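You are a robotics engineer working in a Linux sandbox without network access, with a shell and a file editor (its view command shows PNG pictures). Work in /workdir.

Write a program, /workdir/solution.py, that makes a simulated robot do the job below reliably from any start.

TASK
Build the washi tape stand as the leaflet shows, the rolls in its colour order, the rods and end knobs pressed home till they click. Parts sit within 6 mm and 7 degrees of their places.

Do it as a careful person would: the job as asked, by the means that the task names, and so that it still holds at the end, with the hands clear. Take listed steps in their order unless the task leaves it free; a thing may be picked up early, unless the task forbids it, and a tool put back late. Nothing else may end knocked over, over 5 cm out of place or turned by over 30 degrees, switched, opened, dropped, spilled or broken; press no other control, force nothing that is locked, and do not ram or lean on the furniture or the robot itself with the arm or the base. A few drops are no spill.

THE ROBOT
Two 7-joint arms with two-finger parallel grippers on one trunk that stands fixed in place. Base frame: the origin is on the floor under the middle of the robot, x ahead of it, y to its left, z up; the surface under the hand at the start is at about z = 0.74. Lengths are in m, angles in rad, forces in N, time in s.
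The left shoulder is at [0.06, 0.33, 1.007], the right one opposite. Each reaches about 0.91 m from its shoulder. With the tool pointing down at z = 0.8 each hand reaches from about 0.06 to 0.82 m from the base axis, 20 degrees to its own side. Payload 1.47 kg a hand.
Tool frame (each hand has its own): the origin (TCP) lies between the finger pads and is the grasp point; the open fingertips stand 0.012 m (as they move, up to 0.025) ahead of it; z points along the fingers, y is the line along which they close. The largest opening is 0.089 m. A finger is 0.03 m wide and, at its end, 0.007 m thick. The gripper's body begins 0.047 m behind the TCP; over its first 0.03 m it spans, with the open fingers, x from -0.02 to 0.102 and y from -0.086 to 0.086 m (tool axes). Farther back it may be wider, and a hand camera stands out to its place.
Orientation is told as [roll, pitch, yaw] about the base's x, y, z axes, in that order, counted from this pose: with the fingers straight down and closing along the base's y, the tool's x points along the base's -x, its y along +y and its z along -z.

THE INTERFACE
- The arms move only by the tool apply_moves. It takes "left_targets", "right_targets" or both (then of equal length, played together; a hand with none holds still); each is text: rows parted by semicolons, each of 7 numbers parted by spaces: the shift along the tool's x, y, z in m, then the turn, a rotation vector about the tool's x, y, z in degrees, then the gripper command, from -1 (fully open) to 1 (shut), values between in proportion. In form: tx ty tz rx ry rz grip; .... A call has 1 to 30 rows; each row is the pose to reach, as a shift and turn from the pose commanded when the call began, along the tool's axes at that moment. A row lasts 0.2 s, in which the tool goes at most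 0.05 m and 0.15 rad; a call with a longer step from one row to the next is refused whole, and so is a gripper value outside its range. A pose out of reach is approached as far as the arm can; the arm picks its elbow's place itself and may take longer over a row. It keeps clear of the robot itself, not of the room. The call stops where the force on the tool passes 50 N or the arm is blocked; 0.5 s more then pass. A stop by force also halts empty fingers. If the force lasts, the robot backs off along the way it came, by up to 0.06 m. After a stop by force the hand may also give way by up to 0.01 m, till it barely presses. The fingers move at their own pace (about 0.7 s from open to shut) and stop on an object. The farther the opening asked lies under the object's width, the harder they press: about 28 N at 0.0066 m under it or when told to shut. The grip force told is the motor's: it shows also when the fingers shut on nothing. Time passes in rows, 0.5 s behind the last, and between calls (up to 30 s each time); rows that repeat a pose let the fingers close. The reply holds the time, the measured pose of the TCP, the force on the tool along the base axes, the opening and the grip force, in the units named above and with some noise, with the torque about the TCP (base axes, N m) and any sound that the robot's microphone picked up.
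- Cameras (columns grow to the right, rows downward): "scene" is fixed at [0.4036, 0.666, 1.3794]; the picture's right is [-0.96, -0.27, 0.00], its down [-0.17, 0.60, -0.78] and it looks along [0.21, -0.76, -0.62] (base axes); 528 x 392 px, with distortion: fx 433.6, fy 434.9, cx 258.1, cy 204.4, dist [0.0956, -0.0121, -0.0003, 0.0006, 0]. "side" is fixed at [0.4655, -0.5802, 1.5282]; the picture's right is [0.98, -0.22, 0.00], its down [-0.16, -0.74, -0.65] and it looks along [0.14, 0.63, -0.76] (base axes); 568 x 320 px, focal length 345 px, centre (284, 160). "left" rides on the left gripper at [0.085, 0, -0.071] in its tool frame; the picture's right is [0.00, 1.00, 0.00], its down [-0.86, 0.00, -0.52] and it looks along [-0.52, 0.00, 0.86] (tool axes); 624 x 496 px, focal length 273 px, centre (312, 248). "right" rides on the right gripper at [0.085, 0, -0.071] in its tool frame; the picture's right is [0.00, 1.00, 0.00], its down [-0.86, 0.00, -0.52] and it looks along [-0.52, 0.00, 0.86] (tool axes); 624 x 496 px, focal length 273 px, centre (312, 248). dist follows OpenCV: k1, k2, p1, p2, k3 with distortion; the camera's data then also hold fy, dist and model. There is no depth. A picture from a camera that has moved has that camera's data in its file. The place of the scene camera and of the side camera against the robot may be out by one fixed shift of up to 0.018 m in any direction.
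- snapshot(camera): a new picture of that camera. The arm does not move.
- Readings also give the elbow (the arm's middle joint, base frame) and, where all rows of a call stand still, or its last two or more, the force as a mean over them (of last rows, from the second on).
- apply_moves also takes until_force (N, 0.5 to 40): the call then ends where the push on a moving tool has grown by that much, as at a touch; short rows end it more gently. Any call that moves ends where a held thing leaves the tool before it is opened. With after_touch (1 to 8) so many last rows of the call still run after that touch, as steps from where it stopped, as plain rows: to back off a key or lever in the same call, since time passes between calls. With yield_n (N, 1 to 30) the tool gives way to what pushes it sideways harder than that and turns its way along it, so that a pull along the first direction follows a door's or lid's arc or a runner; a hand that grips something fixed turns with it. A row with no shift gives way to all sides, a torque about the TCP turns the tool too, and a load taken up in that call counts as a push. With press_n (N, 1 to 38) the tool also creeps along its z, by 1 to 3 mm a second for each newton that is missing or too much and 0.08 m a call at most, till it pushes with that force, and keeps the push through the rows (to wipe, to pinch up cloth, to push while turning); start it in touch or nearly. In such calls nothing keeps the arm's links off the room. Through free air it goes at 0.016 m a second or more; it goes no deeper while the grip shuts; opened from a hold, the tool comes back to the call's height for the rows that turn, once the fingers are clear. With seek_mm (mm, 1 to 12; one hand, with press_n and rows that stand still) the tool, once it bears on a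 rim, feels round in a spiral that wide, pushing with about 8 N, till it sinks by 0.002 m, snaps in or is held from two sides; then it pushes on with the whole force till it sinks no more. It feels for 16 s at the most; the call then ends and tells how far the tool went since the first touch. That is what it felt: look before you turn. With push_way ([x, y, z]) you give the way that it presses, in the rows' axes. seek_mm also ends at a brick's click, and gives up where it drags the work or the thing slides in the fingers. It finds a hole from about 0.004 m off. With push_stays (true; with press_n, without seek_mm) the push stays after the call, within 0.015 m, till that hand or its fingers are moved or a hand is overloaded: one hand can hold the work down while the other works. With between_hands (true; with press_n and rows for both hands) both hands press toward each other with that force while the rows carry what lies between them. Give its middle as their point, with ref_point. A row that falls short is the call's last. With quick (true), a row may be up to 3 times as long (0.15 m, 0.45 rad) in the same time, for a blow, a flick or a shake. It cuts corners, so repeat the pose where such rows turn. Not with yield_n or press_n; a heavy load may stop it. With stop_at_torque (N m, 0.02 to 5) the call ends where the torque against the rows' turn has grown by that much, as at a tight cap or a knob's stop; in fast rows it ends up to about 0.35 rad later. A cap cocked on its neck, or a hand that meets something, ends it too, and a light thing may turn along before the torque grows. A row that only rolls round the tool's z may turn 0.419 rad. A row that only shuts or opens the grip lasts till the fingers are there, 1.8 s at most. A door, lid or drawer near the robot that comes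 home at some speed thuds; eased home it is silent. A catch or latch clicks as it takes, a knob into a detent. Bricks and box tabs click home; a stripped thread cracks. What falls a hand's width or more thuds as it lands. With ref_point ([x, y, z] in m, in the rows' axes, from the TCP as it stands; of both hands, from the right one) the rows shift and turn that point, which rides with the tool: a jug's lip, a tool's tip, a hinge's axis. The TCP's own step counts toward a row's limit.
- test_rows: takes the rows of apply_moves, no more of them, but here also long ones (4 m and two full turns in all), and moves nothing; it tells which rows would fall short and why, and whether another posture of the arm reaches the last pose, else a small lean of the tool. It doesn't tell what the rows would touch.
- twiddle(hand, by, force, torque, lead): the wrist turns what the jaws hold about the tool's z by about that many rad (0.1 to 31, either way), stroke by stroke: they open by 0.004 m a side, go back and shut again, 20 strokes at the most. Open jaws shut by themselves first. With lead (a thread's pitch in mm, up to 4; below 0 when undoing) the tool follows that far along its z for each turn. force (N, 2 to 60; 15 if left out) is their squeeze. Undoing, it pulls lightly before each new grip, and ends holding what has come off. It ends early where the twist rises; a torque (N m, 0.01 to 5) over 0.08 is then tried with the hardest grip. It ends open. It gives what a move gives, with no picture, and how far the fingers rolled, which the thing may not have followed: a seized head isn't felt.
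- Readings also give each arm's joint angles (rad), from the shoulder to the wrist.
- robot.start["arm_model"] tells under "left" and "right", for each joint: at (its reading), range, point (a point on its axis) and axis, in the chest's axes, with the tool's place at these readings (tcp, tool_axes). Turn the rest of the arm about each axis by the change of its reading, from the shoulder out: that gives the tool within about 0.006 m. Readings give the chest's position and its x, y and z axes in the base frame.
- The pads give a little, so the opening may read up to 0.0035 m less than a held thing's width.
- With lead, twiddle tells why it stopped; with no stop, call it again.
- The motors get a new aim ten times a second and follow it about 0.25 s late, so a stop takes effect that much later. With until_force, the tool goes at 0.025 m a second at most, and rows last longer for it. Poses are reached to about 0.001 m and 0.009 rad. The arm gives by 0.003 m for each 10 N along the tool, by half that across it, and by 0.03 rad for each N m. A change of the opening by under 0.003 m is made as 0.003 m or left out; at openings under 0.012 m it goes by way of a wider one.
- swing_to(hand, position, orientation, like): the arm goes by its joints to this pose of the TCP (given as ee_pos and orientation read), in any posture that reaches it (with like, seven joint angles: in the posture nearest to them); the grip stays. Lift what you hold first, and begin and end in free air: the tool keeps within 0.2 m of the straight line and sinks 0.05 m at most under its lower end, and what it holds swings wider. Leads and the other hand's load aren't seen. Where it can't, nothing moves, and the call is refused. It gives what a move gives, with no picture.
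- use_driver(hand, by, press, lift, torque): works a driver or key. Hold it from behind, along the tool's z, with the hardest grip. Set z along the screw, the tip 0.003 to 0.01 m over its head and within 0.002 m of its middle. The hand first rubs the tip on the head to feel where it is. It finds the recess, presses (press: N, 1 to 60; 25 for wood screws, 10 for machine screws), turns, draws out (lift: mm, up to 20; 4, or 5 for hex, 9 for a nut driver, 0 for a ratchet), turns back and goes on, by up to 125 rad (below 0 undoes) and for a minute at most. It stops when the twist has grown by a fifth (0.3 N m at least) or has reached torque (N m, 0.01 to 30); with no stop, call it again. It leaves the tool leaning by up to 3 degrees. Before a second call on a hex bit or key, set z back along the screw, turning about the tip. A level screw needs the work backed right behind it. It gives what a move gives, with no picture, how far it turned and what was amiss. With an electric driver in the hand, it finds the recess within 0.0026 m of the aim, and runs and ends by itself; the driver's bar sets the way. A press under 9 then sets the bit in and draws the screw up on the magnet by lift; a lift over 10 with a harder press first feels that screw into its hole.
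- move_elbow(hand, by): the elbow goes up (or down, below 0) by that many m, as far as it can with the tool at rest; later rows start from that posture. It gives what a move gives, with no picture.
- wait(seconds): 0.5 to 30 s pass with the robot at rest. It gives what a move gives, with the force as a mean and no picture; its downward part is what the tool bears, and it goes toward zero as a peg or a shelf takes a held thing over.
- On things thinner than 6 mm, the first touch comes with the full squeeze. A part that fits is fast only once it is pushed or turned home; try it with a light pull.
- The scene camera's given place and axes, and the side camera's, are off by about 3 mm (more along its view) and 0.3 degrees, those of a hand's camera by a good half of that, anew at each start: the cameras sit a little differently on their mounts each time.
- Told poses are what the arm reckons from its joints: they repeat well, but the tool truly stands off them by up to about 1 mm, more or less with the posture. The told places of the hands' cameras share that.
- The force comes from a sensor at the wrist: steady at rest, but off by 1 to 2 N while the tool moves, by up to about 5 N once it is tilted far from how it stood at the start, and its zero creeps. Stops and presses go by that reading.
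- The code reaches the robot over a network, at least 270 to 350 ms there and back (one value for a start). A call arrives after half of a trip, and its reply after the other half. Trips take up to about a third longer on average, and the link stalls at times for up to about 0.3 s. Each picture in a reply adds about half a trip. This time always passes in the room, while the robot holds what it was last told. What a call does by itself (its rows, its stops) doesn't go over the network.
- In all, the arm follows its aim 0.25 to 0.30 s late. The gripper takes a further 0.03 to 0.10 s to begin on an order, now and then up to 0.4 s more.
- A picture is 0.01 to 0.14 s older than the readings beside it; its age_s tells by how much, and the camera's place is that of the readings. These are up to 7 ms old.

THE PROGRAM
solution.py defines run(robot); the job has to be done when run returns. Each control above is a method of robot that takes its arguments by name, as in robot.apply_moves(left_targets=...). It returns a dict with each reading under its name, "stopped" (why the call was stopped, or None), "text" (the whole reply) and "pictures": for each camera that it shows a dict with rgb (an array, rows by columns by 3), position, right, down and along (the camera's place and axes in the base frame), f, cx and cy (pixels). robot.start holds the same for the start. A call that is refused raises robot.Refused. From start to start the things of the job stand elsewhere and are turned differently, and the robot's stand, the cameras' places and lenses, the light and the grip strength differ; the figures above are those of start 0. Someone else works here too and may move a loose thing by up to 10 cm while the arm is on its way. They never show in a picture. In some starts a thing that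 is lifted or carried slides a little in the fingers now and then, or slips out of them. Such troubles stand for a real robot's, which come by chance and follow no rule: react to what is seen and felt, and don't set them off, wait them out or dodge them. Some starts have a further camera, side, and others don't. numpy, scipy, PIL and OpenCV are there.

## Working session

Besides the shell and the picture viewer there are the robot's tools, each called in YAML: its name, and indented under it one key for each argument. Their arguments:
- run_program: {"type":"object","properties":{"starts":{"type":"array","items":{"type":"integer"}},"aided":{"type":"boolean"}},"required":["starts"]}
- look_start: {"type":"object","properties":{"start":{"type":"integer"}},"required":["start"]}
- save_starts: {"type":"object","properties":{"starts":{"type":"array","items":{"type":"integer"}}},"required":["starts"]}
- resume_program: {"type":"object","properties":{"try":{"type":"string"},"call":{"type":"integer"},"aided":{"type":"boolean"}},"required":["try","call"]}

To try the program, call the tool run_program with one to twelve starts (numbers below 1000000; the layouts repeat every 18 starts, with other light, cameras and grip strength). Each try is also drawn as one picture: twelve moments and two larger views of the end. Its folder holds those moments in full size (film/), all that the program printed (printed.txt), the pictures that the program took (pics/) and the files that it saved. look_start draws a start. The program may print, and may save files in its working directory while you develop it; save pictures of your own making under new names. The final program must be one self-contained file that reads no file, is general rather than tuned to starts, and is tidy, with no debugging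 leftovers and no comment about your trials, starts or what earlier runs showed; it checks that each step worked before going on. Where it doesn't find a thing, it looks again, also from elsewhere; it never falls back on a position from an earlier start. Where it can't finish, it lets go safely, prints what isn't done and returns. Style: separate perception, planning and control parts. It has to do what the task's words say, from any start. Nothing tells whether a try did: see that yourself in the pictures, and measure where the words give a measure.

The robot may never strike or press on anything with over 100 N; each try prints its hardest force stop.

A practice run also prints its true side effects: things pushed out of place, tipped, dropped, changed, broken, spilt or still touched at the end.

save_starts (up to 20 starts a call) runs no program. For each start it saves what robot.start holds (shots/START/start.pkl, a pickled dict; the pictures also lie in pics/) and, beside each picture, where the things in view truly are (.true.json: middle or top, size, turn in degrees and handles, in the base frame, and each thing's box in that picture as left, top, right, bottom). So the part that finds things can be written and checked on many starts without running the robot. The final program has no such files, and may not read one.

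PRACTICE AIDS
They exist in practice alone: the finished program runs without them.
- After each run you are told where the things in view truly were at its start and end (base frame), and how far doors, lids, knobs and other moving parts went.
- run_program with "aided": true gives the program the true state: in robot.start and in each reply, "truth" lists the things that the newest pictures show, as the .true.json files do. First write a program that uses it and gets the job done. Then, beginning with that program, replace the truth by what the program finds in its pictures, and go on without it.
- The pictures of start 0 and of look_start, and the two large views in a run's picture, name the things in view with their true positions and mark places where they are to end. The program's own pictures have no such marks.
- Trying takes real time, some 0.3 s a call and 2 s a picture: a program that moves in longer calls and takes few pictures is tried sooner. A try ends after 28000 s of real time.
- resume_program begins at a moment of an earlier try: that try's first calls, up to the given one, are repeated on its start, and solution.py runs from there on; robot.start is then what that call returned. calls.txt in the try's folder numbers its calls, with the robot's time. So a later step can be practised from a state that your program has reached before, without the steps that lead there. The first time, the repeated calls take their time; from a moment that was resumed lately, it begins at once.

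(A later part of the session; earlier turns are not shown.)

View /workdir/v/a.png

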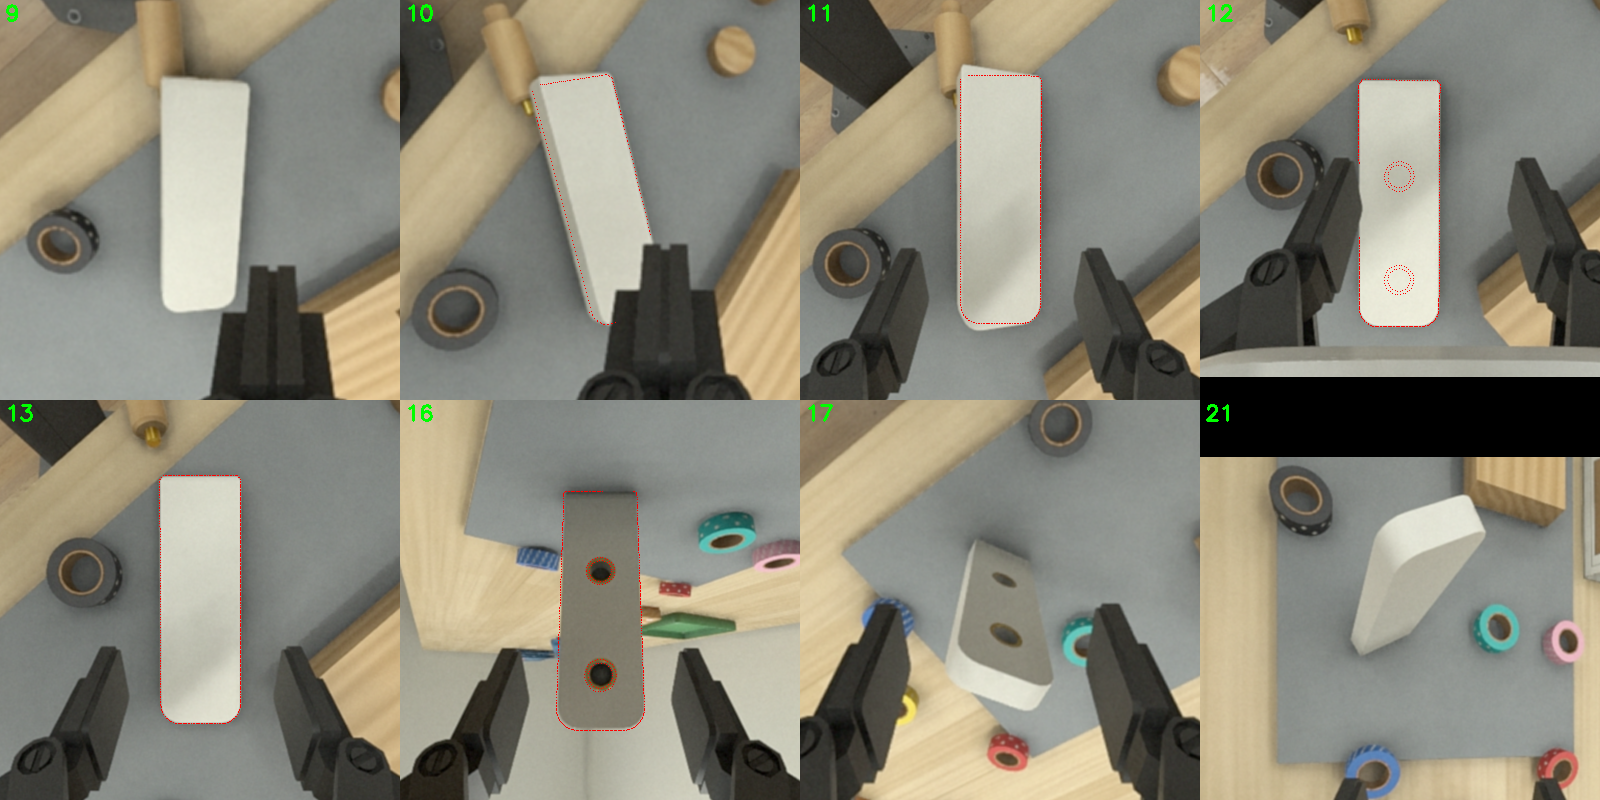

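```bash
cd /workdir; wc -l src/*; cat src/a_geom.py src/b_parts.py src/c_hand.py
```

```text
   194 src/a_geom.py
   108 src/b_parts.py
    58 src/c_hand.py
    59 src/d_kin.py
   130 src/e_fit.py
   328 src/f_find.py
   239 src/g_scene.py
   539 src/h_plan.py
   347 src/i_control.py
   239 src/j_job.py
  2241 total
"""Builds the washi tape stand: the upright, two rods, nine rolls in colour order and two end knobs.

The file has four parts: models (geometry, the parts, the robot), perception, planning and control.
The job itself, which strings them together, comes last.
"""
import warnings
from contextlib import suppress
from copy import copy
from dataclasses import dataclass, replace
from functools import lru_cache
from itertools import product

import cv2
import numpy as np
from scipy.sparse.csgraph import dijkstra
from scipy.spatial import ConvexHull
from scipy.spatial.transform import Rotation

# ======================================================================================
# Models: geometry
# ======================================================================================

MM = 0.001
DEG = np.pi / 180
EX, EY, EZ = np.eye(3)
TOOL_DOWN = np.diag([-1.0, 1.0, -1.0])
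HANDS = ("left", "right")


def other(hand):
    return HANDS[1 - HANDS.index(hand)]


def norm(v):
    return np.linalg.norm(v, axis=-1)


def unit(v):
    v = np.asarray(v, float)
    return v / np.maximum(norm(v), 1e-12)[..., None]


def rot(vector):
    return Rotation.from_rotvec(vector).as_matrix()


def rotvec(matrix):
    return Rotation.from_matrix(matrix).as_rotvec()


def pose(position=(0, 0, 0), axes=np.eye(3)):
    T = np.eye(4)
    T[:3, :3], T[:3, 3] = axes, position
    return T


def inverse(T):
    return pose(-T[:3, :3].T @ T[:3, 3], T[:3, :3].T)


def apply(T, points):
    return np.asarray(points, float) @ T[:3, :3].T + T[:3, 3]


def shifted(T, shift):
    return pose(T[:3, 3] + shift, T[:3, :3])


def spin(angle):
    """The pose that is only a turn about z."""
    return pose(axes=rot(angle * EZ))


def axes_from(z, x):
    """Right-handed axes with the given z and an x as near as possible to the given one."""
    z = unit(z)
    x = unit(np.asarray(x, float) - z * (z @ x))
    return np.column_stack([x, np.cross(z, x), z])


def heading(angle):
    return np.array([np.cos(angle), np.sin(angle), 0.0])


def angle_between(a, b):
    return np.arctan2(norm(np.cross(a, b)), np.dot(a, b))


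def turn_between(a, b):
    """The smallest rotation that takes direction a to direction b."""
    return rot(unit(np.cross(a, b)) * angle_between(a, b))


def blend(A, B, share):
    return pose(A[:3, 3] + share * (B[:3, 3] - A[:3, 3]),
                A[:3, :3] @ rot(share * rotvec(A[:3, :3].T @ B[:3, :3])))


def gap(A, B):
    """Distance and angle between two poses."""
    return norm(A[:3, 3] - B[:3, 3]), norm(rotvec(A[:3, :3].T @ B[:3, :3]))


def circle(radius, z=0.0, count=40):
    angles = np.arange(count) * 2 * np.pi / count
    return np.column_stack([radius * np.cos(angles), radius * np.sin(angles), np.full(count, z)])


def grid(xs, ys, zs):
    return np.stack(np.meshgrid(xs, ys, zs, indexing="ij"), -1).reshape(-1, 3).astype(float)


def rectangle(xs, ys, z):
    return grid(xs, ys, [z])[[0, 1, 3, 2]]


def loop(points):
    """The segments (n x 2 x 3) of a closed line."""
    return np.stack([points, np.roll(points, -1, 0)], 1)


def struts(lower, upper):
    return np.stack([lower, upper], 1)


class Solid:
    """A convex body. A smooth one shows its outline wherever the line of sight grazes it."""

    def __init__(self, corners, smooth=False):
        hull = ConvexHull(corners)
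        self.corners, self.smooth = hull.points[hull.vertices], smooth
        planes = np.unique(hull.equations.round(7), axis=0)
        self.normals, self.offsets = planes[:, :3], planes[:, 3]
        self.centre = (self.corners.max(0) + self.corners.min(0)) / 2
        self.radius = norm(self.corners - self.centre).max()

    def distance(self, points):
        """How far the points lie outside; a little too small off corners, negative inside."""
        return (points @ self.normals.T + self.offsets).max(-1)

    def hides(self, eye, points, grow):
        slope = (points - eye) @ self.normals.T
        crossing = (grow - self.normals @ eye - self.offsets) / np.where(slope == 0, 1e-12, slope)
        return np.where(slope < 0, crossing, 0).max(1) < np.where(slope >= 0, crossing, 1).min(1)


def block(xs, ys, zs):
    return Solid(grid(xs, ys, zs) * MM)


def turned(*profile, count=40):
    """A body of revolution about z from (radius, z) pairs in mm."""
    return Solid(np.vstack([circle(r, z, count) for r, z in profile]) * MM, smooth=True)


class Shape:
    """Solids, the creases and colour borders on them, and points that show their colour (all mm).

    The marks are points on brass or in a dark hole, which tell the two ends or faces of a part apart.
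    """

    def __init__(self, solids, lines=(), skin=(), marks=(), margin=0.0):
        self.solids, self.margin = solids, margin * MM
        self.skin, self.marks = (np.reshape(points, (-1, 3)) * MM for points in (skin, marks))
        pieces = [np.zeros((0, 2, 3))]
        for a, b in (segment for line in lines for segment in line):
            stops = np.linspace(a, b, int(norm(b - a) / 20) + 2) * MM
            pieces.append(struts(stops[:-1], stops[1:]))
        self.lines = np.vstack(pieces)
        self.corners = np.vstack([solid.corners for solid in solids])
        self.centre = (self.corners.max(0) + self.corners.min(0)) / 2
        self.radius = norm(self.corners - self.centre).max()


@dataclass(eq=False)
class Thing:
    name: str
    shape: Shape
    pose: np.ndarray

    @property
    def centre(self):
        return apply(self.pose, self.shape.centre)

    def at(self, T):
        return Thing(self.name, self.shape, T)


def joined(things):
    """One shape made of several things."""
    return Shape([Solid(apply(thing.pose, solid.corners), solid.smooth) for thing in things for solid in thing.shape.solids],
                 [apply(thing.pose, thing.shape.lines) / MM for thing in things])


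# ======================================================================================
# Models: the kit (sizes in mm)
# ======================================================================================

TABLE_Z = 0.74
BOARD_Z = TABLE_Z + 9 * MM
BOARD_HALF = np.array([0.15, 0.33])
LONG_ORDER = ("red", "orange", "yellow", "green", "blue", "purple")
SHORT_ORDER = ("pink", "teal", "black")
ROD_LENGTH = {"long rod": 92.5, "short rod": 47.5}
HOLE_HEIGHT = {"long rod": 60.0, "short rod": 125.0}
ROD_RADIUS, TENON, PIN = 12.0, 12.0, 8.0
ROLL_RADIUS, BORE, ROLL_WIDTH = 22.0, 12.6, 15.0
KNOB_RADIUS, KNOB_HEIGHT, UPRIGHT_WIDTH = 16.8, 16.0, 50.0
SLOT_PLACE, SLOT_DEPTH, BASE_HEIGHT = 48.0, 24.0, 31.0
HOLDER_HEIGHT, POCKETS = 15.5, (-30.0, 30.0)
KNOBS = ("first knob", "second knob")
ROLLS_ON = {"long rod": LONG_ORDER, "short rod": SHORT_ORDER}


def rolls_before(name):
    """The rolls that go on to the same rod ahead of this one."""
    return next((order[:order.index(name)] for order in ROLLS_ON.values() if name in order), ())


def turned_round(thing):
    """A part in the same place the other way round: end for end, or face for face."""
    if thing.shape is UPRIGHT:
        return thing.at(thing.pose @ spin(np.pi))
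    length = KNOB_HEIGHT if thing.shape is KNOB else ROD_LENGTH.get(thing.name, 0)
    return thing.at(thing.pose @ pose(length * MM * EZ, rot(np.pi * EX)))


def on_edge(radius, middle):
    """The pose over a spot of a disc that stands on its rim; `middle` is where along its z it is half way."""
    return pose((-middle * MM, 0, radius * MM), axes_from(EX, -EZ))


def box_lines(xs, ys, zs):
    lower, upper = rectangle(xs, ys, zs[0]), rectangle(xs, ys, zs[1])
    return [loop(lower), loop(upper), struts(lower, upper)]


def roll_shape():
    """Origin in the middle, z along the axis."""
    faces = (-ROLL_WIDTH / 2, ROLL_WIDTH / 2)
    return Shape([turned(*[(ROLL_RADIUS, z) for z in faces])],
                 [loop(circle(r, z)) for r in (ROLL_RADIUS, 14.4, BORE) for z in faces],
                 [circle(18, z, 24) for z in faces])


def rod_shape(length):
    """Origin at the shoulder, z from the tenon to the brass pin."""
    end = length + PIN
    solids = [turned((ROD_RADIUS, 0), (ROD_RADIUS, length - 2.5), (ROD_RADIUS - 2.5, length)),
              turned((5.8, -TENON), (6.8, 1 - TENON), (6.8, 2)),
              turned((4.9, length - 2), (4.9, end - 1), (3.9, end))]
    lines = [circle(ROD_RADIUS, 0), circle(ROD_RADIUS, length - 2.5), circle(4.9, length)]
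    return Shape(solids, map(loop, lines), [circle(ROD_RADIUS, z, 10) for z in np.linspace(5, length - 7, 6)],
                 [circle(r, length + z, 10) for r, z in ((4.9, 2.5), (4.9, 5), (2, PIN))])


def knob_shape():
    """Origin in the middle of the face with the hole, z toward the dome."""
    profile = [(KNOB_RADIUS - 1, 0), (KNOB_RADIUS, 1), (KNOB_RADIUS, 13.5), (14.9, 15.75), (11, KNOB_HEIGHT)]
    skin = [circle(r, z, 12) for r, z in ((4, KNOB_HEIGHT), (11, KNOB_HEIGHT), (KNOB_RADIUS, 6), (13, 0), (9, 0))]
    return Shape([turned(*profile)], [loop(circle(5.4))], skin, circle(3, count=8))


def upright_shape():
    """Origin in the middle of the tapered foot, z up its length; the holes open toward -y."""
    arc = np.linspace(0, np.pi / 2, 7)
    side = np.vstack([(23.2, 0), (25, 3), np.column_stack([13 + 12 * np.cos(arc), 142.8 + 12 * np.sin(arc)])])
    x, z = np.vstack([side, side[::-1] * (-1, 1)]).T
    faces = [np.column_stack([x, y * np.where(z > 0, 8, 6.2), z]) for y in (-1, 1)]
    inner, middle, outer = ([circle(r)[:, [0, 2, 1]] + (0, -8, level) for level in HOLE_HEIGHT.values()] for r in (7.1, 8.1, 9.2))
    return Shape([Solid(np.vstack(faces) * MM, smooth=True)], map(loop, faces + inner + outer),
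                 grid((-17, 17), (-8, 8), np.linspace(12, 138, 10)), middle)


def base_shape():
    """Origin in the middle of the underside; the slot lies toward +y."""
    sizes = (-50, 50), (-80, 80), (0, BASE_HEIGHT)
    slot = rectangle((-25.3, 25.3), (SLOT_PLACE - 8.25, SLOT_PLACE + 8.25), BASE_HEIGHT)
    return Shape([block(*sizes)], box_lines(*sizes) + [loop(slot)],
                 grid(np.linspace(-40, 40, 5), (-70, -45, -20, 5, 28, 69), [BASE_HEIGHT]))


def holder_shape():
    """The block on the board in which a rod may stand."""
    sizes = (-20, 20), (-55, 55), (0, HOLDER_HEIGHT)
    return Shape([block(*sizes)], box_lines(*sizes), grid((-14, 14), np.linspace(-45, 45, 7), [HOLDER_HEIGHT]))


def leaflet_shape():
    """The leaning sheet and its prop; origin under the middle of its lower edge."""
    sheet = np.array([(0, -210, 4), (0, 210, 4), (146, 210, 262.5), (146, -210, 262.5)], float)
    skin = np.linspace(np.linspace(sheet[0], sheet[1], 12), np.linspace(sheet[3], sheet[2], 12), 8)[1:-1, 1:-1]
    return Shape([Solid(np.vstack([sheet, grid((2, 193), (-210, 210), [0])]) * MM)], [loop(sheet)], skin, margin=2)


ROLL, KNOB, UPRIGHT, BASE = roll_shape(), knob_shape(), upright_shape(), base_shape()
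RODS = {name: rod_shape(length) for name, length in ROD_LENGTH.items()}
BOARD = Shape([block((-150, 150), (-330, 330), (-9, 0))], [loop(rectangle((-150, 150), (-330, 330), 0))])
TABLE = Shape([block((-600, 1500), (-1200, 1200), (-50, 0))])
CLUTTER = Shape([block((-250, 600), (side * 465, side * 1000), (-9, 110)) for side in (-1, 1)])


# ======================================================================================
# Models: the robot (sizes in mm)
# ======================================================================================

WIDEST = 0.0888


def fingertip_z(opening):
    """How far ahead of the TCP the fingers end: they swing forward as they close."""
    return (np.sqrt(55 ** 2 - (opening / MM / 2 - 8.94) ** 2) - 30.04) * MM


def finger_outline():
    """The straight edges of the open fingers that stand free against the room in the hand's own camera."""
    inner, lines = WIDEST / MM / 2, []
    for s in (-1, 1):
        lines += [[(-14.4, s * inner, -20), (-14.4, s * inner, 6)],
                  [(-9, s * inner, 10.95), (10, s * inner, 10.95)],
                  [(15, s * (inner + 2.8), 10.75), (15, s * (inner + 6.2), 10.75)],
                  [(15, s * (inner + 7.5), 9), (15, s * (inner + 7.5), -3)],
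                  [(15, s * (inner + 8.4), -9), (15, s * (inner + 8.4), -25)]]
    return Shape([block((-20, 26), (-52, 52), (-100, -60))], [np.array(lines)])


def slab(xs, *outline):
    """The convex body with the given (y, z) outline, between two values of x."""
    return Solid(np.array([(x, y, z) for x in xs for y, z in outline], float) * MM)


def palm_solids():
    camera = [(x, y, z) for x, z in ((72, -74), (99, -59), (113, -81), (86, -96)) for y in (-14, 14)]
    stalk = [(x, y, z) for x, z in ((30, -112), (74, -78), (86, -94), (36, -128)) for y in (-12, 12)]
    body = np.vstack([grid((-20, 26), (-52, 52), [-47]), grid((-37, 37), (-52, 52), (-110, -150))])
    return [Solid(body * MM), block((-57, -30), (-18, 18), (-114, -78)), Solid(np.array(stalk) * MM),
            Solid(np.array(camera) * MM), turned((50, -150), (55, -160), (45, -185), (42, -292), count=10)]


PALM = palm_solids()


def hand_shape(opening, whole=True):
    """The gripper in the tool frame; without `whole`, only what its own camera can see of it."""
    return hand_at(int(round(max(opening, 0) / MM)), whole)


@lru_cache(maxsize=None)
def hand_at(opening, whole):
    inner, tip, solids = opening / 2, fingertip_z(opening * MM) / MM, []
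    for s in (-1, 1):
        pad = [(0, 0), (7.5, 0), (9, -20), (10, -38), (0, -38)]
        shank = [(2, -36), (18, -34), (34, -56), (30, -68), (8, -52)]
        knuckle = [(20, -56), (47, -66), (44, -86)]
        for xs, outline in (((-15, 15), pad), ((-15, 15), shank), ((-8, 8), knuckle)):
            corners = [(s * (inner + y), tip + z) for y, z in outline]
            solids.append(slab(xs, *corners, *[(s * 40, -110), (s * 56, -110)] * (outline is knuckle)))
    return Shape(solids + (PALM if whole else PALM[:1]))
```

```bash
cd /workdir; cat src/d_kin.py src/e_fit.py
```

```text
class Arm:
    """Forward and inverse kinematics of one arm, for many postures at once."""

    def __init__(self, start, hand):
        model = start["arm_model"][hand]
        chest = pose(start["chest position"], np.array(start["chest axes"]).T)
        self.rest = np.array(model["at"])
        self.low, self.high = np.array(model["range"]).T
        self.points = apply(chest, model["point"])
        self.axes = unit(np.array(model["axis"]) @ chest[:3, :3].T)
        axes = np.array(model["tool_axes"])
        self.tool = chest @ pose(model["tcp"], axes_from(axes[2], axes[0]))
        self.cross = np.array([np.cross(np.eye(3), a) for a in self.axes])

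    def forward(self, q):
        """Tool poses, joint points and joint axes for the postures q (n x 7)."""
        q = np.atleast_2d(q)
        R, t = np.tile(np.eye(3), (len(q), 1, 1)), np.zeros((len(q), 3))
        points, axes = np.empty((2, len(q), 7, 3))
        for j, K in enumerate(self.cross):
            points[:, j], axes[:, j] = R @ self.points[j] + t, R @ self.axes[j]
            angle = (q[:, j] - self.rest[j])[:, None, None]
            R = R @ (np.eye(3) + np.sin(angle) * K + (1 - np.cos(angle)) * (K @ K))
            t = points[:, j] - R @ self.points[j]
        T = np.tile(np.eye(4), (len(q), 1, 1))
        T[:, :3, :3], T[:, :3, 3] = R @ self.tool[:3, :3], R @ self.tool[:3, 3] + t
        return T, points, axes

    @staticmethod
    def jacobian(T, points, axes):
        linear = np.cross(axes, T[:, None, :3, 3] - points)
        return np.concatenate([linear, 0.25 * axes], 2).transpose(0, 2, 1)

    def solve(self, targets, seeds, rounds=40, margin=0.08):
        """Postures near the seeds that reach the targets, and which of them do."""
        q = np.array(np.atleast_2d(seeds), float)
        targets = np.broadcast_to(targets, (len(q), 4, 4))
        for step in range(rounds + 1):
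            T, points, axes = self.forward(q)
            turn = Rotation.from_matrix(targets[:, :3, :3] @ T[:, :3, :3].transpose(0, 2, 1)).as_rotvec()
            error = np.concatenate([targets[:, :3, 3] - T[:, :3, 3], 0.25 * turn], 1)
            size = np.linalg.norm(error, axis=1)
            if step == rounds or size.max() < 2e-5:
                return q, size < 3e-4
            J = self.jacobian(T, points, axes)
            damping = (1e-5 + 0.03 * size ** 2)[:, None, None] * np.eye(6)
            dq = (J.transpose(0, 2, 1) @ np.linalg.solve(J @ J.transpose(0, 2, 1) + damping, error[..., None]))[..., 0]
            q += dq / np.maximum(1, np.abs(dq).max(1, keepdims=True) / 0.5)
            q[:, ::2] = (q[:, ::2] + np.pi) % (2 * np.pi) - np.pi
            q = np.clip(q, self.low + margin, self.high - margin)

    def agility(self, q):
        """The smallest singular value of the Jacobian: near zero, the arm cannot move freely."""
        return np.linalg.svd(self.jacobian(*self.forward(q)), compute_uv=False)[:, -1]

    def room(self, q):
        """How far the tightest joint is from its end."""
        return np.minimum(q - self.low, self.high - q).min(-1)

# ======================================================================================
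# Perception: fitting shapes to the edges in pictures
# ======================================================================================

class View:
    """One picture of a hand camera, with the camera's pose and the things that may block its sight."""

    def __init__(self, picture, T, screens=()):
        self.rgb = cv2.GaussianBlur(np.asarray(picture["rgb"], np.float32), (0, 0), 0.6)
        self.f, self.middle = picture["f"], np.array([picture["cx"], picture["cy"]])
        self.size = np.array(self.rgb.shape[1::-1])
        self.pose, self.screens = T, list(screens)

    def project(self, points):
        """Pixel places and depths of points in the base frame."""
        local = (points - self.pose[:3, 3]) @ self.pose[:3, :3]
        return self.middle + self.f * local[..., :2] / np.maximum(local[..., 2:], 5 * MM), local[..., 2]

    def sample(self, pixels, image=None):
        flat = (pixels.reshape(-1, pixels.shape[-2], 2) - 0.5).astype(np.float32)
        values = cv2.remap(self.rgb if image is None else image, flat, None, cv2.INTER_LINEAR,
                           borderMode=cv2.BORDER_REPLICATE)
        return values.reshape(pixels.shape[:-1] + values.shape[2:])

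    def sees(self, points, own=None, others=()):
        """Which points are in the picture and hidden neither by their own thing nor by others."""
        pixels, depth = self.project(points)
        seen = (depth > 15 * MM) & (pixels > 4).all(-1) & (pixels < self.size - 4).all(-1)
        eye = self.pose[:3, 3]
        blockers = [(thing, 1.0 * MM) for thing in [*self.screens, *others]] + [(own, -0.15 * MM)] * (own is not None)
        for thing, grow in blockers:
            back = inverse(thing.pose)
            local_eye, local = apply(back, eye), apply(back, points)
            rays = unit(local - local_eye)
            for solid in thing.shape.solids:
                near = seen & (norm(np.cross(rays, solid.centre - local_eye)) < solid.radius + 2 * MM)
                if near.any():
                    seen[near] = ~solid.hides(local_eye, local[near], grow)
        return seen

    def outline(self, thing, others=(), spacing=2.5):
        """Evenly spread points (in the thing's frame) on its visible edges, with the edges' normals in the picture."""
        segments = [thing.shape.lines]
        for solid in thing.shape.solids:
            pixels, depth = self.project(apply(thing.pose, solid.corners))
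            if solid.smooth and depth.min() > 10 * MM:
                segments.append(loop(solid.corners[cv2.convexHull(pixels.astype(np.float32), returnPoints=False)[:, 0]]))
        segments = np.vstack(segments)
        pixels, depth = self.project(apply(thing.pose, segments))
        keep = (depth.min(1) > 10 * MM) & (pixels.max(1) > 0).all(1) & (pixels.min(1) < self.size).all(1)
        segments, runs = segments[keep], pixels[keep, 1] - pixels[keep, 0]
        if not keep.any():
            return np.zeros((0, 3)), np.zeros((0, 2))
        lengths = norm(runs)
        ends = np.cumsum(lengths)
        stops = np.arange(spacing / 2, ends[-1], max(spacing, ends[-1] / 900))
        index = np.searchsorted(ends, stops)
        share = ((ends[index] - stops) / lengths[index])[:, None]
        points = share * segments[index, 0] + (1 - share) * segments[index, 1]
        seen = self.sees(apply(thing.pose, points), thing, others)
        return points[seen], unit(runs[index][seen])[:, ::-1] * (1, -1)

    def edges_near(self, pixels, normals, reach):
        """For each pixel, the offset along its normal to the likeliest edge, and that edge's contrast (0 to 1)."""
        offsets = np.arange(-np.ceil(1.5 * reach) - 1.5, np.ceil(1.5 * reach) + 1.6, 0.5)
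        lines = pixels[:, None] + offsets[:, None] * normals[:, None]
        along = (normals[:, ::-1] * (1, -1))[:, None]
        colours = sum(self.sample(lines + step * along) for step in (-1, 0, 1)) / 3
        change = norm(colours[:, 3:] - colours[:, :-3])
        before, here, after = change[:, :-2], change[:, 1:-1], change[:, 2:]
        places = offsets[1:-4] + 0.75 + 0.25 * (after - before) / np.maximum(2 * here - before - after, 1e-6)
        share = here / (colours[:, 4:-1].mean(2) + colours[:, 1:-4].mean(2) + 60)
        contrast = np.where((here >= before) & (here > after), np.clip((share - 0.012) / (share + 0.05), 0, 1), 0)
        best = (contrast * np.exp(-0.5 * np.minimum((places / reach) ** 2, 50))).argmax(1)
        rows = np.arange(len(pixels))
        return np.where(contrast[rows, best] > 0, places[rows, best], 0), contrast[rows, best]


@dataclass
class Fit:
    pose: np.ndarray
    support: float
    count: int


def looseness(shift, turn):
    """How far a pose may be off: shifts in mm and turns in degrees, along and about three axes."""
    return np.concatenate([np.broadcast_to(shift, 3) * MM, np.broadcast_to(turn, 3) * DEG])


def fit_pose(thing, views, slack, axes=np.eye(3), others=(), reaches=(6, 4, 2.5, 1.5, 1, 1), pivot=None):
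    """Moves the thing, within the slack (told in the given axes), till its edges lie on those in the views.

    The support is the share of the visible edge points that end on an edge in a picture.
    """
    pivot = thing.centre if pivot is None else pivot
    state, support, count = np.zeros(6), 0.0, 0

    def moved():
        turn = rot(axes @ state[3:])
        return pose(pivot + axes @ state[:3] - turn @ pivot, turn) @ thing.pose

    for reach in reaches:
        T, rows, misses, weights = moved(), [], [], []
        for view in views:
            points, normals = view.outline(thing.at(T), others)
            if len(points) == 0:
                continue
            points = apply(T, points)
            pixels, depth = view.project(points)
            offset, contrast = view.edges_near(pixels, normals, reach)
            inward = -(normals * (pixels - view.middle)).sum(1) / view.f
            pull = (np.column_stack([normals, inward]) * (view.f / depth)[:, None]) @ view.pose[:3, :3].T
            lever = points - pivot - axes @ state[:3]
            rows.append(np.hstack([pull @ axes, np.cross(lever, pull) @ axes]) * slack)
            misses.append(offset)
            weights.append(contrast)
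        if not rows:
            return Fit(thing.pose, 0.0, 0)
        J, miss, contrast = np.vstack(rows), np.concatenate(misses), np.concatenate(weights)
        step = np.zeros(6)
        for width in (1.0, 0.7, 0.5, 0.4):
            weight = 0.5 * contrast / (1 + ((miss - J @ step) / (width * reach)) ** 2) ** 2 / max(reach / 2, 1) ** 2
            step = np.linalg.solve(J.T @ (weight[:, None] * J) + np.eye(6), J.T @ (weight * miss) - state / slack)
        state = state + step * slack
        support = np.mean(np.minimum(contrast / 0.3, 1) * np.exp(-0.5 * ((miss - J @ step) / 0.7) ** 2))
        count = len(miss)
    return Fit(moved(), support, count)
```

```bash
cd /workdir; cat src/f_find.py
```

```text
# ======================================================================================
# Perception: finding the parts
# ======================================================================================

# Colours as (red, green, blue) over the board's grey, with their spread in tint and in log brightness.
PALETTE = {
    "red": ((1.78, 0.75, 0.74), 0.045, 0.5), "orange": ((1.92, 1.12, 0.59), 0.035, 0.5),
    "yellow": ((2.06, 1.81, 0.76), 0.04, 0.5), "green": ((0.87, 1.39, 0.82), 0.05, 0.5),
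    "teal": ((0.56, 1.41, 1.40), 0.05, 0.5), "blue": ((0.70, 0.98, 1.56), 0.05, 0.5),
    "purple": ((1.05, 0.74, 1.34), 0.05, 0.5), "pink": ((2.01, 1.43, 1.65), 0.03, 0.4),
    "black": ((0.58, 0.56, 0.56), 0.03, 0.22), "grey": ((0.97, 0.97, 0.97), 0.02, 0.2),
    "white": ((1.90, 1.85, 1.78), 0.02, 0.22), "wood": ((1.42, 1.08, 0.75), 0.025, 0.4),
    "table": ((1.55, 1.31, 1.00), 0.015, 0.25),
}


def tint(rgb):
    """Red against green, green against blue, and log brightness."""
    rgb = np.asarray(rgb, np.float32)
    total = rgb.sum(-1) + 0.03
    return (rgb[..., 0] - rgb[..., 1]) / total, (rgb[..., 1] - rgb[..., 2]) / total, np.log(total)


def cover(view, things, grow=0.0):
    """The pixels that the things take up."""
    mask = np.zeros(view.rgb.shape[:2], np.uint8)
    for thing in things:
        for solid in thing.shape.solids:
            points = solid.corners + grow * unit(solid.corners - solid.centre)
            if not solid.smooth:
                points = np.linspace(points[:, None], points[None], 12).reshape(-1, 3)
            pixels, depth = view.project(apply(thing.pose, points))
            if (depth > 10 * MM).sum() > 2:
                cv2.fillConvexPoly(mask, cv2.convexHull(pixels[depth > 10 * MM].astype(np.int32)), 1)
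    return mask > 0


def colours_at(view, points):
    points = points[view.sees(points)]
    return view.sample(view.project(points)[0][None])[0] if len(points) else np.zeros((0, 3))


def board_spots(board, xs=np.linspace(-0.14, 0.14, 29), ys=np.linspace(-0.32, 0.32, 65), z=0.0):
    return apply(board.pose, grid(xs, ys, [z]))


def colour_cast(views, board):
    """The tint that one camera gives to the grey board."""
    grey = np.median(np.vstack([colours_at(view, board_spots(board)) for view in views]), 0)
    return grey / grey.mean()


def classify(view, board, cast):
    """Gives the view, for each colour of the palette, a picture of how likely each pixel has it."""
    bare = colours_at(view, board_spots(board)) / cast
    red, blue, _ = tint(bare)
    bare = bare[np.hypot(red, blue) < 0.025]
    level = np.percentile(bare, 45) if len(bare) > 12 else 0.75 * np.median(view.rgb)
    rgb = view.rgb / np.float32(cast * level)
    palette = dict(PALETTE)
    rim = np.vstack([colours_at(view, board_spots(board, xs=(-0.17, 0.16), z=-9 * MM)),
                     colours_at(view, board_spots(board, ys=(-0.38, -0.35, 0.35, 0.38), z=-9 * MM))]) / (cast * level)
    rim = rim[tint(rim)[1] > 0.04]
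    if len(rim) > 20:
        palette["table"] = (np.median(rim, 0), *palette["table"][1:])
    features, odds = tint(rgb), {}
    for name, (colour, spread, range_) in palette.items():
        red, blue, light = (a - b for a, b in zip(features, tint(colour)))
        odds[name] = (1 + ((red ** 2 + blue ** 2) / spread ** 2 + (light / range_) ** 2) / 8) ** -5.5 / (spread * range_)
    on_board = cover(view, [board])
    odds["wood"] = odds["wood"] + odds["table"] * on_board
    odds["table"] = odds["table"] * ~on_board
    total = sum(odds.values()) + 1e-4
    view.likely = {name: (value / total).astype(np.float32) for name, value in odds.items()}
    view.likely["paper"] = view.likely["white"] + view.likely["grey"]


@dataclass
class Stance:
    """One way in which a part rests: its pose over a spot, the height of its telling section, and its turns."""
    rest: np.ndarray
    level: float
    turns: np.ndarray
    flips: tuple = (0.0,)


@dataclass
class Kind:
    """A sort of part, with the stance in which it is laid out and the one that it may have after a fall."""
    shape: Shape
    colour: str
    stance: Stance = None
    upset: Stance = None
    cell: float = 2 * MM
    bore: float = 0.0


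def half_turn(step):
    return np.arange(0, 180, step) * DEG


def rod_kind(name):
    length = ROD_LENGTH[name] * MM
    return Kind(RODS[name], "wood", Stance(pose((-length / 2, 0, 12 * MM), axes_from(EX, EZ)), 12 * MM, half_turn(12), (0, np.pi)))


KINDS = {colour: Kind(ROLL, colour, Stance(pose((0, 0, 7.5 * MM)), 14 * MM, [0]),
                      Stance(on_edge(ROLL_RADIUS, 0), 36 * MM, half_turn(15)), bore=BORE * MM)
         for colour in LONG_ORDER + SHORT_ORDER}
KINDS.update({
    "board": Kind(BOARD, "grey", Stance(pose(), -1 * MM, np.arange(-24, 25, 3) * DEG), cell=5 * MM),
    "leaflet": Kind(leaflet_shape(), "paper", cell=5 * MM),
    "base": Kind(BASE, "wood", Stance(pose(), 30 * MM, half_turn(6), (0, np.pi))),
    "holder": Kind(holder_shape(), "wood", Stance(pose(), 14 * MM, half_turn(6))),
    "upright": Kind(UPRIGHT, "white", Stance(pose((-77 * MM, 0, 8 * MM), axes_from(EX, -EY)), 15 * MM, half_turn(5), (0, np.pi)),
                    Stance(pose((-77 * MM, 0, 25 * MM), axes_from(EX, EZ)), 44 * MM, half_turn(5), (0, np.pi))),
    "long rod": rod_kind("long rod"), "short rod": rod_kind("short rod"),
    "first knob": Kind(KNOB, "wood", Stance(pose(), 12 * MM, [0]),
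                       Stance(on_edge(KNOB_RADIUS, KNOB_HEIGHT / 2), 24 * MM, half_turn(15))),
})
KINDS["second knob"] = KINDS["first knob"]


def evidence(views, colour, cells, known):
    """For each cell, from -1 to 1, whether the views show the colour there; 0 where none sees it."""
    total, weight = np.zeros((2, *cells.shape[:2]))
    for view in views:
        pixels, depth = view.project(cells)
        free = np.float32(~cover(view, [*view.screens, *known], 2 * MM))
        free[[0, -1]], free[:, [0, -1]] = 0, 0
        eye = view.pose[:3, 3] - cells
        share = view.sample(pixels, free) * (depth > 0.02) * np.maximum(eye[..., 2], 0) / norm(eye) ** 3
        total += share * (2 * view.sample(pixels, view.likely[colour]) - 1)
        weight += share
    return np.float32(total / (weight + 0.05))


def stencil(kind, stance, turn):
    """Weights that add up the part's section and take off a band around it."""
    cell = kind.cell
    reach = np.ceil(norm(apply(stance.rest, kind.shape.corners)[:, :2]).max() / cell) + 6
    steps = np.arange(-reach, reach + 1) * cell
    points = apply(inverse(spin(turn) @ stance.rest), grid(steps, steps, [stance.level]))
    outside = np.min([solid.distance(points) for solid in kind.shape.solids], 0)
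    outside = np.maximum(outside, kind.bore - norm(points[:, :2])) if kind.bore else outside
    inside, band = outside < -0.5 * MM, (outside > 1.5 * cell) & (outside < 5 * cell)
    return np.float32(inside / inside.sum() - band / band.sum()).reshape(len(steps), -1)


def candidates(kind, stance, views, area, known, board=None, count=3):
    """The best poses of a kind in a stance within the area (two corners), by colour alone."""
    xs, ys = (np.arange(low, high, kind.cell) for low, high in zip(*area))
    cells = grid(xs, ys, [BOARD_Z + stance.level]).reshape(len(xs), len(ys), 3)
    if board is not None:
        outside = (np.abs(apply(inverse(board.pose), cells)[..., :2]) - BOARD_HALF).max(-1)
        cells[..., 2] -= (BOARD_Z - TABLE_Z) * np.clip(outside / 0.02, 0, 1)
    shown = evidence(views, kind.colour, cells, known)
    scores = np.array([cv2.filter2D(shown, -1, stencil(kind, stance, turn), borderType=cv2.BORDER_CONSTANT)
                       for turn in stance.turns])
    best, found = scores.max(0), []
    while len(found) < count and best.max() > 0.55 * max(scores.max(), 1):
        i, j = np.unravel_index(best.argmax(), best.shape)
        found.append(pose((xs[i], ys[j], BOARD_Z)) @ spin(stance.turns[scores[:, i, j].argmax()]))
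        best[norm(cells[..., :2] - (xs[i], ys[j])) < 14 * MM] = 0
    return [spot @ spin(flip) @ stance.rest for spot in found for flip in stance.flips]


def candidates_on(base, kind, stance, views, known, count=3):
    """The best poses of a kind in a stance on top of the base, by edges alone, as wood does not show against wood."""
    top = apply(base.pose, BASE_HEIGHT * MM * EZ)
    shifts = grid(np.arange(-50, 51, 2), np.arange(-80, 81, 2), [0]) * MM @ base.pose[:3, :3].T
    things = [Thing("", kind.shape, pose(top) @ spin(turn) @ stance.rest) for turn in stance.turns]
    scores = np.zeros((len(things), len(shifts)))
    for view in sharpest(views, top, 3):
        hidden = cover(view, [thing for thing in (*view.screens, *known) if thing is not base], 2 * MM)
        slopes = np.float32(np.dstack(np.gradient(np.log(view.rgb.sum(2) + 30))[::-1]) * ~hidden[..., None])
        for score, thing in zip(scores, things):
            points, normals = view.outline(thing, spacing=5)
            if len(points):
                across = (view.sample(view.project(apply(thing.pose, points) + shifts[:, None])[0], slopes) * normals).sum(-1)
                score += np.minimum(np.abs(across), 0.06).mean(1)
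    found = []
    for _ in range(count):
        turn, spot = np.unravel_index(scores.argmax(), scores.shape)
        found += [pose(top + shifts[spot]) @ spin(stance.turns[turn] + flip) @ stance.rest for flip in stance.flips]
        scores[:, norm(shifts - shifts[spot]) < 8 * MM] = 0
    return found


def beyond_edge(board, point):
    """How far a point lies outside the board (negative: on it), and the way out."""
    local = apply(inverse(board.pose), point)[:2]
    excess = np.abs(local) - BOARD_HALF
    axis = excess.argmax()
    return excess[axis], board.pose[:3, axis] * np.sign(local[axis])


FLAT, LEANING, TUMBLED = looseness((8, 8, 1), (1.5, 1.5, 10)), looseness((8, 8, 3), 10), looseness(10, 20)


def resting(thing, board):
    """The poses, each with its slack, that a thing seen over a spot may have: on the board, the table or both."""
    outside, out = beyond_edge(board, thing.centre)
    reach = ((apply(thing.pose, thing.shape.solids[0].corners) - thing.centre) @ out).max()
    ways = [(thing.pose, FLAT)] if outside < 8 * MM else []
    lowered = shifted(thing.pose, (TABLE_Z - BOARD_Z) * EZ)
    if outside > reach - 8 * MM:
        ways.append((lowered, FLAT))
    if -8 * MM < outside < reach + 5 * MM:
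        lean = rot(np.cross(EZ, out) * np.arctan2(BOARD_Z - TABLE_Z, reach + np.clip(outside, 0, reach)))
        heel = np.append((thing.centre + reach * out)[:2], TABLE_Z)
        ways.append((pose(heel - lean @ heel, lean) @ lowered, LEANING))
    return ways


def colour_share(thing, colour, views, known):
    """How much of the thing's visible surface has the colour, and how much of its surface was seen."""
    points, shares = apply(thing.pose, thing.shape.skin), [np.zeros(0)]
    for view in views:
        seen = points[view.sees(points, thing, known)]
        if len(seen):
            shares.append(view.sample(view.project(seen)[0][None], view.likely[colour])[0])
    shares = np.concatenate(shares)
    return (shares.mean() if len(shares) else 0.0), len(shares) / max(len(points), 1)


def marks_shown(thing, views, known):
    """From -1 to 1, whether the part's marks are where the pose has them; 0 if those places are not seen."""
    total, weight = 0.0, 1e-9
    for view in views:
        points = [apply(thing.pose, points) for points in (thing.shape.marks, thing.shape.skin)]
        points = [each[view.sees(each, thing, known)] for each in points]
        if min(map(len, points)) > 2:
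            mark, body = (np.median(tint(view.sample(view.project(each)[0][None])[0]), 1) for each in points)
            _, yellower, lighter = mark - body
            shown = (-lighter - 0.35) / 0.2 if thing.shape is KNOB else (yellower - 0.05) / 0.025
            share = len(points[0]) / norm(view.pose[:3, 3] - thing.centre) ** 2
            total, weight = total + share * np.clip(shown, -1, 1), weight + share
    return total / weight


def right_way_round(thing, views, known):
    """From -1 to 1, whether the marks speak for this pose rather than for the other way round."""
    return max(marks_shown(thing, views, known) - max(marks_shown(turned_round(thing), views, known), 0), -1)


def sharpest(views, point, count=4):
    """The views that show a point best."""
    def rank(view):
        pixel, depth = view.project(point)
        inside = depth > 0.02 and (pixel > 10).all() and (pixel < view.size - 10).all()
        return norm(view.pose[:3, 3] - point) + 0.5 * (not view.sees(point[None])[0]) + 5 * (not inside)
    return [view for view in sorted(views, key=rank)[:count] if rank(view) < 5]


def appraise(thing, slack, views, known, reaches=(6, 4, 2.5, 1.5, 1)):
    """Fits a guess to the pictures; gives the fitted thing and how well edges and colour agree with it."""
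    views = sharpest(views, thing.centre)
    fit = fit_pose(thing, views, slack, others=known, reaches=reaches)
    thing = thing.at(fit.pose)
    share, seen = colour_share(thing, KINDS[thing.name].colour, views, known)
    return thing, fit.support * min(share / 0.7, 1) * min(seen / 0.2, 1) * (1 + 0.25 * right_way_round(thing, views, known))


def levelled(thing, guess, views, known):
    """The thing fitted once more, with the height and the level of the guess, which rests flat."""
    axes = rot(rotvec(thing.pose[:3, :3] @ guess.pose[:3, :3].T) * EZ) @ guess.pose[:3, :3]
    thing = thing.at(pose(np.append(thing.centre[:2], guess.centre[2]) - axes @ thing.shape.centre, axes))
    slack = looseness((3, 3, 0.002), (0.002, 0.002, 3))
    return thing.at(fit_pose(thing, sharpest(views, thing.centre), slack, others=known, reaches=(4, 3, 2, 2)).pose)


def best_guess(name, guesses, views, known):
    """Of the guessed poses, each with its slack, the one that fits best and its merit; or (None, 0)."""
    kind, best = KINDS[name], (None, 0.0)
    reaches = (6, 4, 2.5, 1.5, 1) if kind.cell < 3 * MM else (14, 10, 6, 4, 2, 1.5)
    for T, slack in guesses:
        guess = Thing(name, kind.shape, T)
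        thing, merit = appraise(guess, slack, views, known, reaches)
        merit *= 0.85 if slack is TUMBLED else 1
        if merit > best[1]:
            best = (levelled(thing, guess, views, known) if slack is FLAT else thing), merit
    return best


def part_guesses(name, views, area, known, board, fallen):
    """Poses, each with its slack, that a part in the area may have.

    One that has fallen may lie any way up, be propped on something, or lie on the base.
    """
    kind, fixtures, guesses = KINDS[name], {thing.name: thing for thing in known}, []
    for stance in filter(None, (kind.stance, fallen and kind.upset)):
        for T in candidates(kind, stance, views, area, known, board):
            guesses += resting(Thing(name, kind.shape, T), board) + fallen * [(shifted(T, 8 * MM * EZ), TUMBLED)]
        if fallen:
            guesses += product(candidates_on(fixtures["base"], kind, stance, views, known), (FLAT, TUMBLED))
    if fallen and kind.shape in (KNOB, UPRIGHT):
        guesses += [(turned_round(Thing(name, kind.shape, T)).pose, slack) for T, slack in guesses]
    if name in RODS:
        guesses += [(fixtures["holder"].pose @ pose((0, pocket * MM, (HOLDER_HEIGHT + 0.5) * MM)), looseness(1.5, 2))
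                    for pocket in POCKETS]
    return guesses


def leaflet_guesses(board):
    """Poses, each with its slack, all along the board's far edge."""
    slack = looseness((15, 12, 0.2), (0.1, 0.2, 5))
    return [(board.pose @ pose((BOARD_HALF[0] + behind, side, TABLE_Z - BOARD_Z)), slack)
            for behind in (0.025, 0.05) for side in np.linspace(-0.27, 0.27, 19)]


def find_board(views):
    """The grey board on the wooden table, and how well its edges agree with the views."""
    for view in views:
        # Whatever the light, the board is the least warm of the large surfaces before the robot.
        colours = np.vstack([colours_at(view, grid(np.linspace(0.25, 0.6, 30), np.linspace(-0.4, 0.4, 60), [BOARD_Z])),
                             np.full(3, np.median(view.rgb))])
        warmth = sum(tint(colours)[:2])
        red, blue, light = tint(view.rgb / np.median(colours[warmth <= np.percentile(warmth, 30)], 0))
        view.likely = {"grey": np.float32((red + blue < 0.06) & (light < np.log(3 * 1.45)))}
    guesses = candidates(KINDS["board"], KINDS["board"].stance, views, ((0.0, -0.8), (1.1, 0.8)), [], count=1)
    if not guesses:
        return None, 0.0
    board = Thing("board", BOARD, guesses[0])
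    fit = fit_pose(board, views, looseness((10, 10, 0.2), (0.02, 0.02, 3)), reaches=(12, 8, 5, 3, 2, 1.5))
    return board.at(fit.pose), fit.support
```

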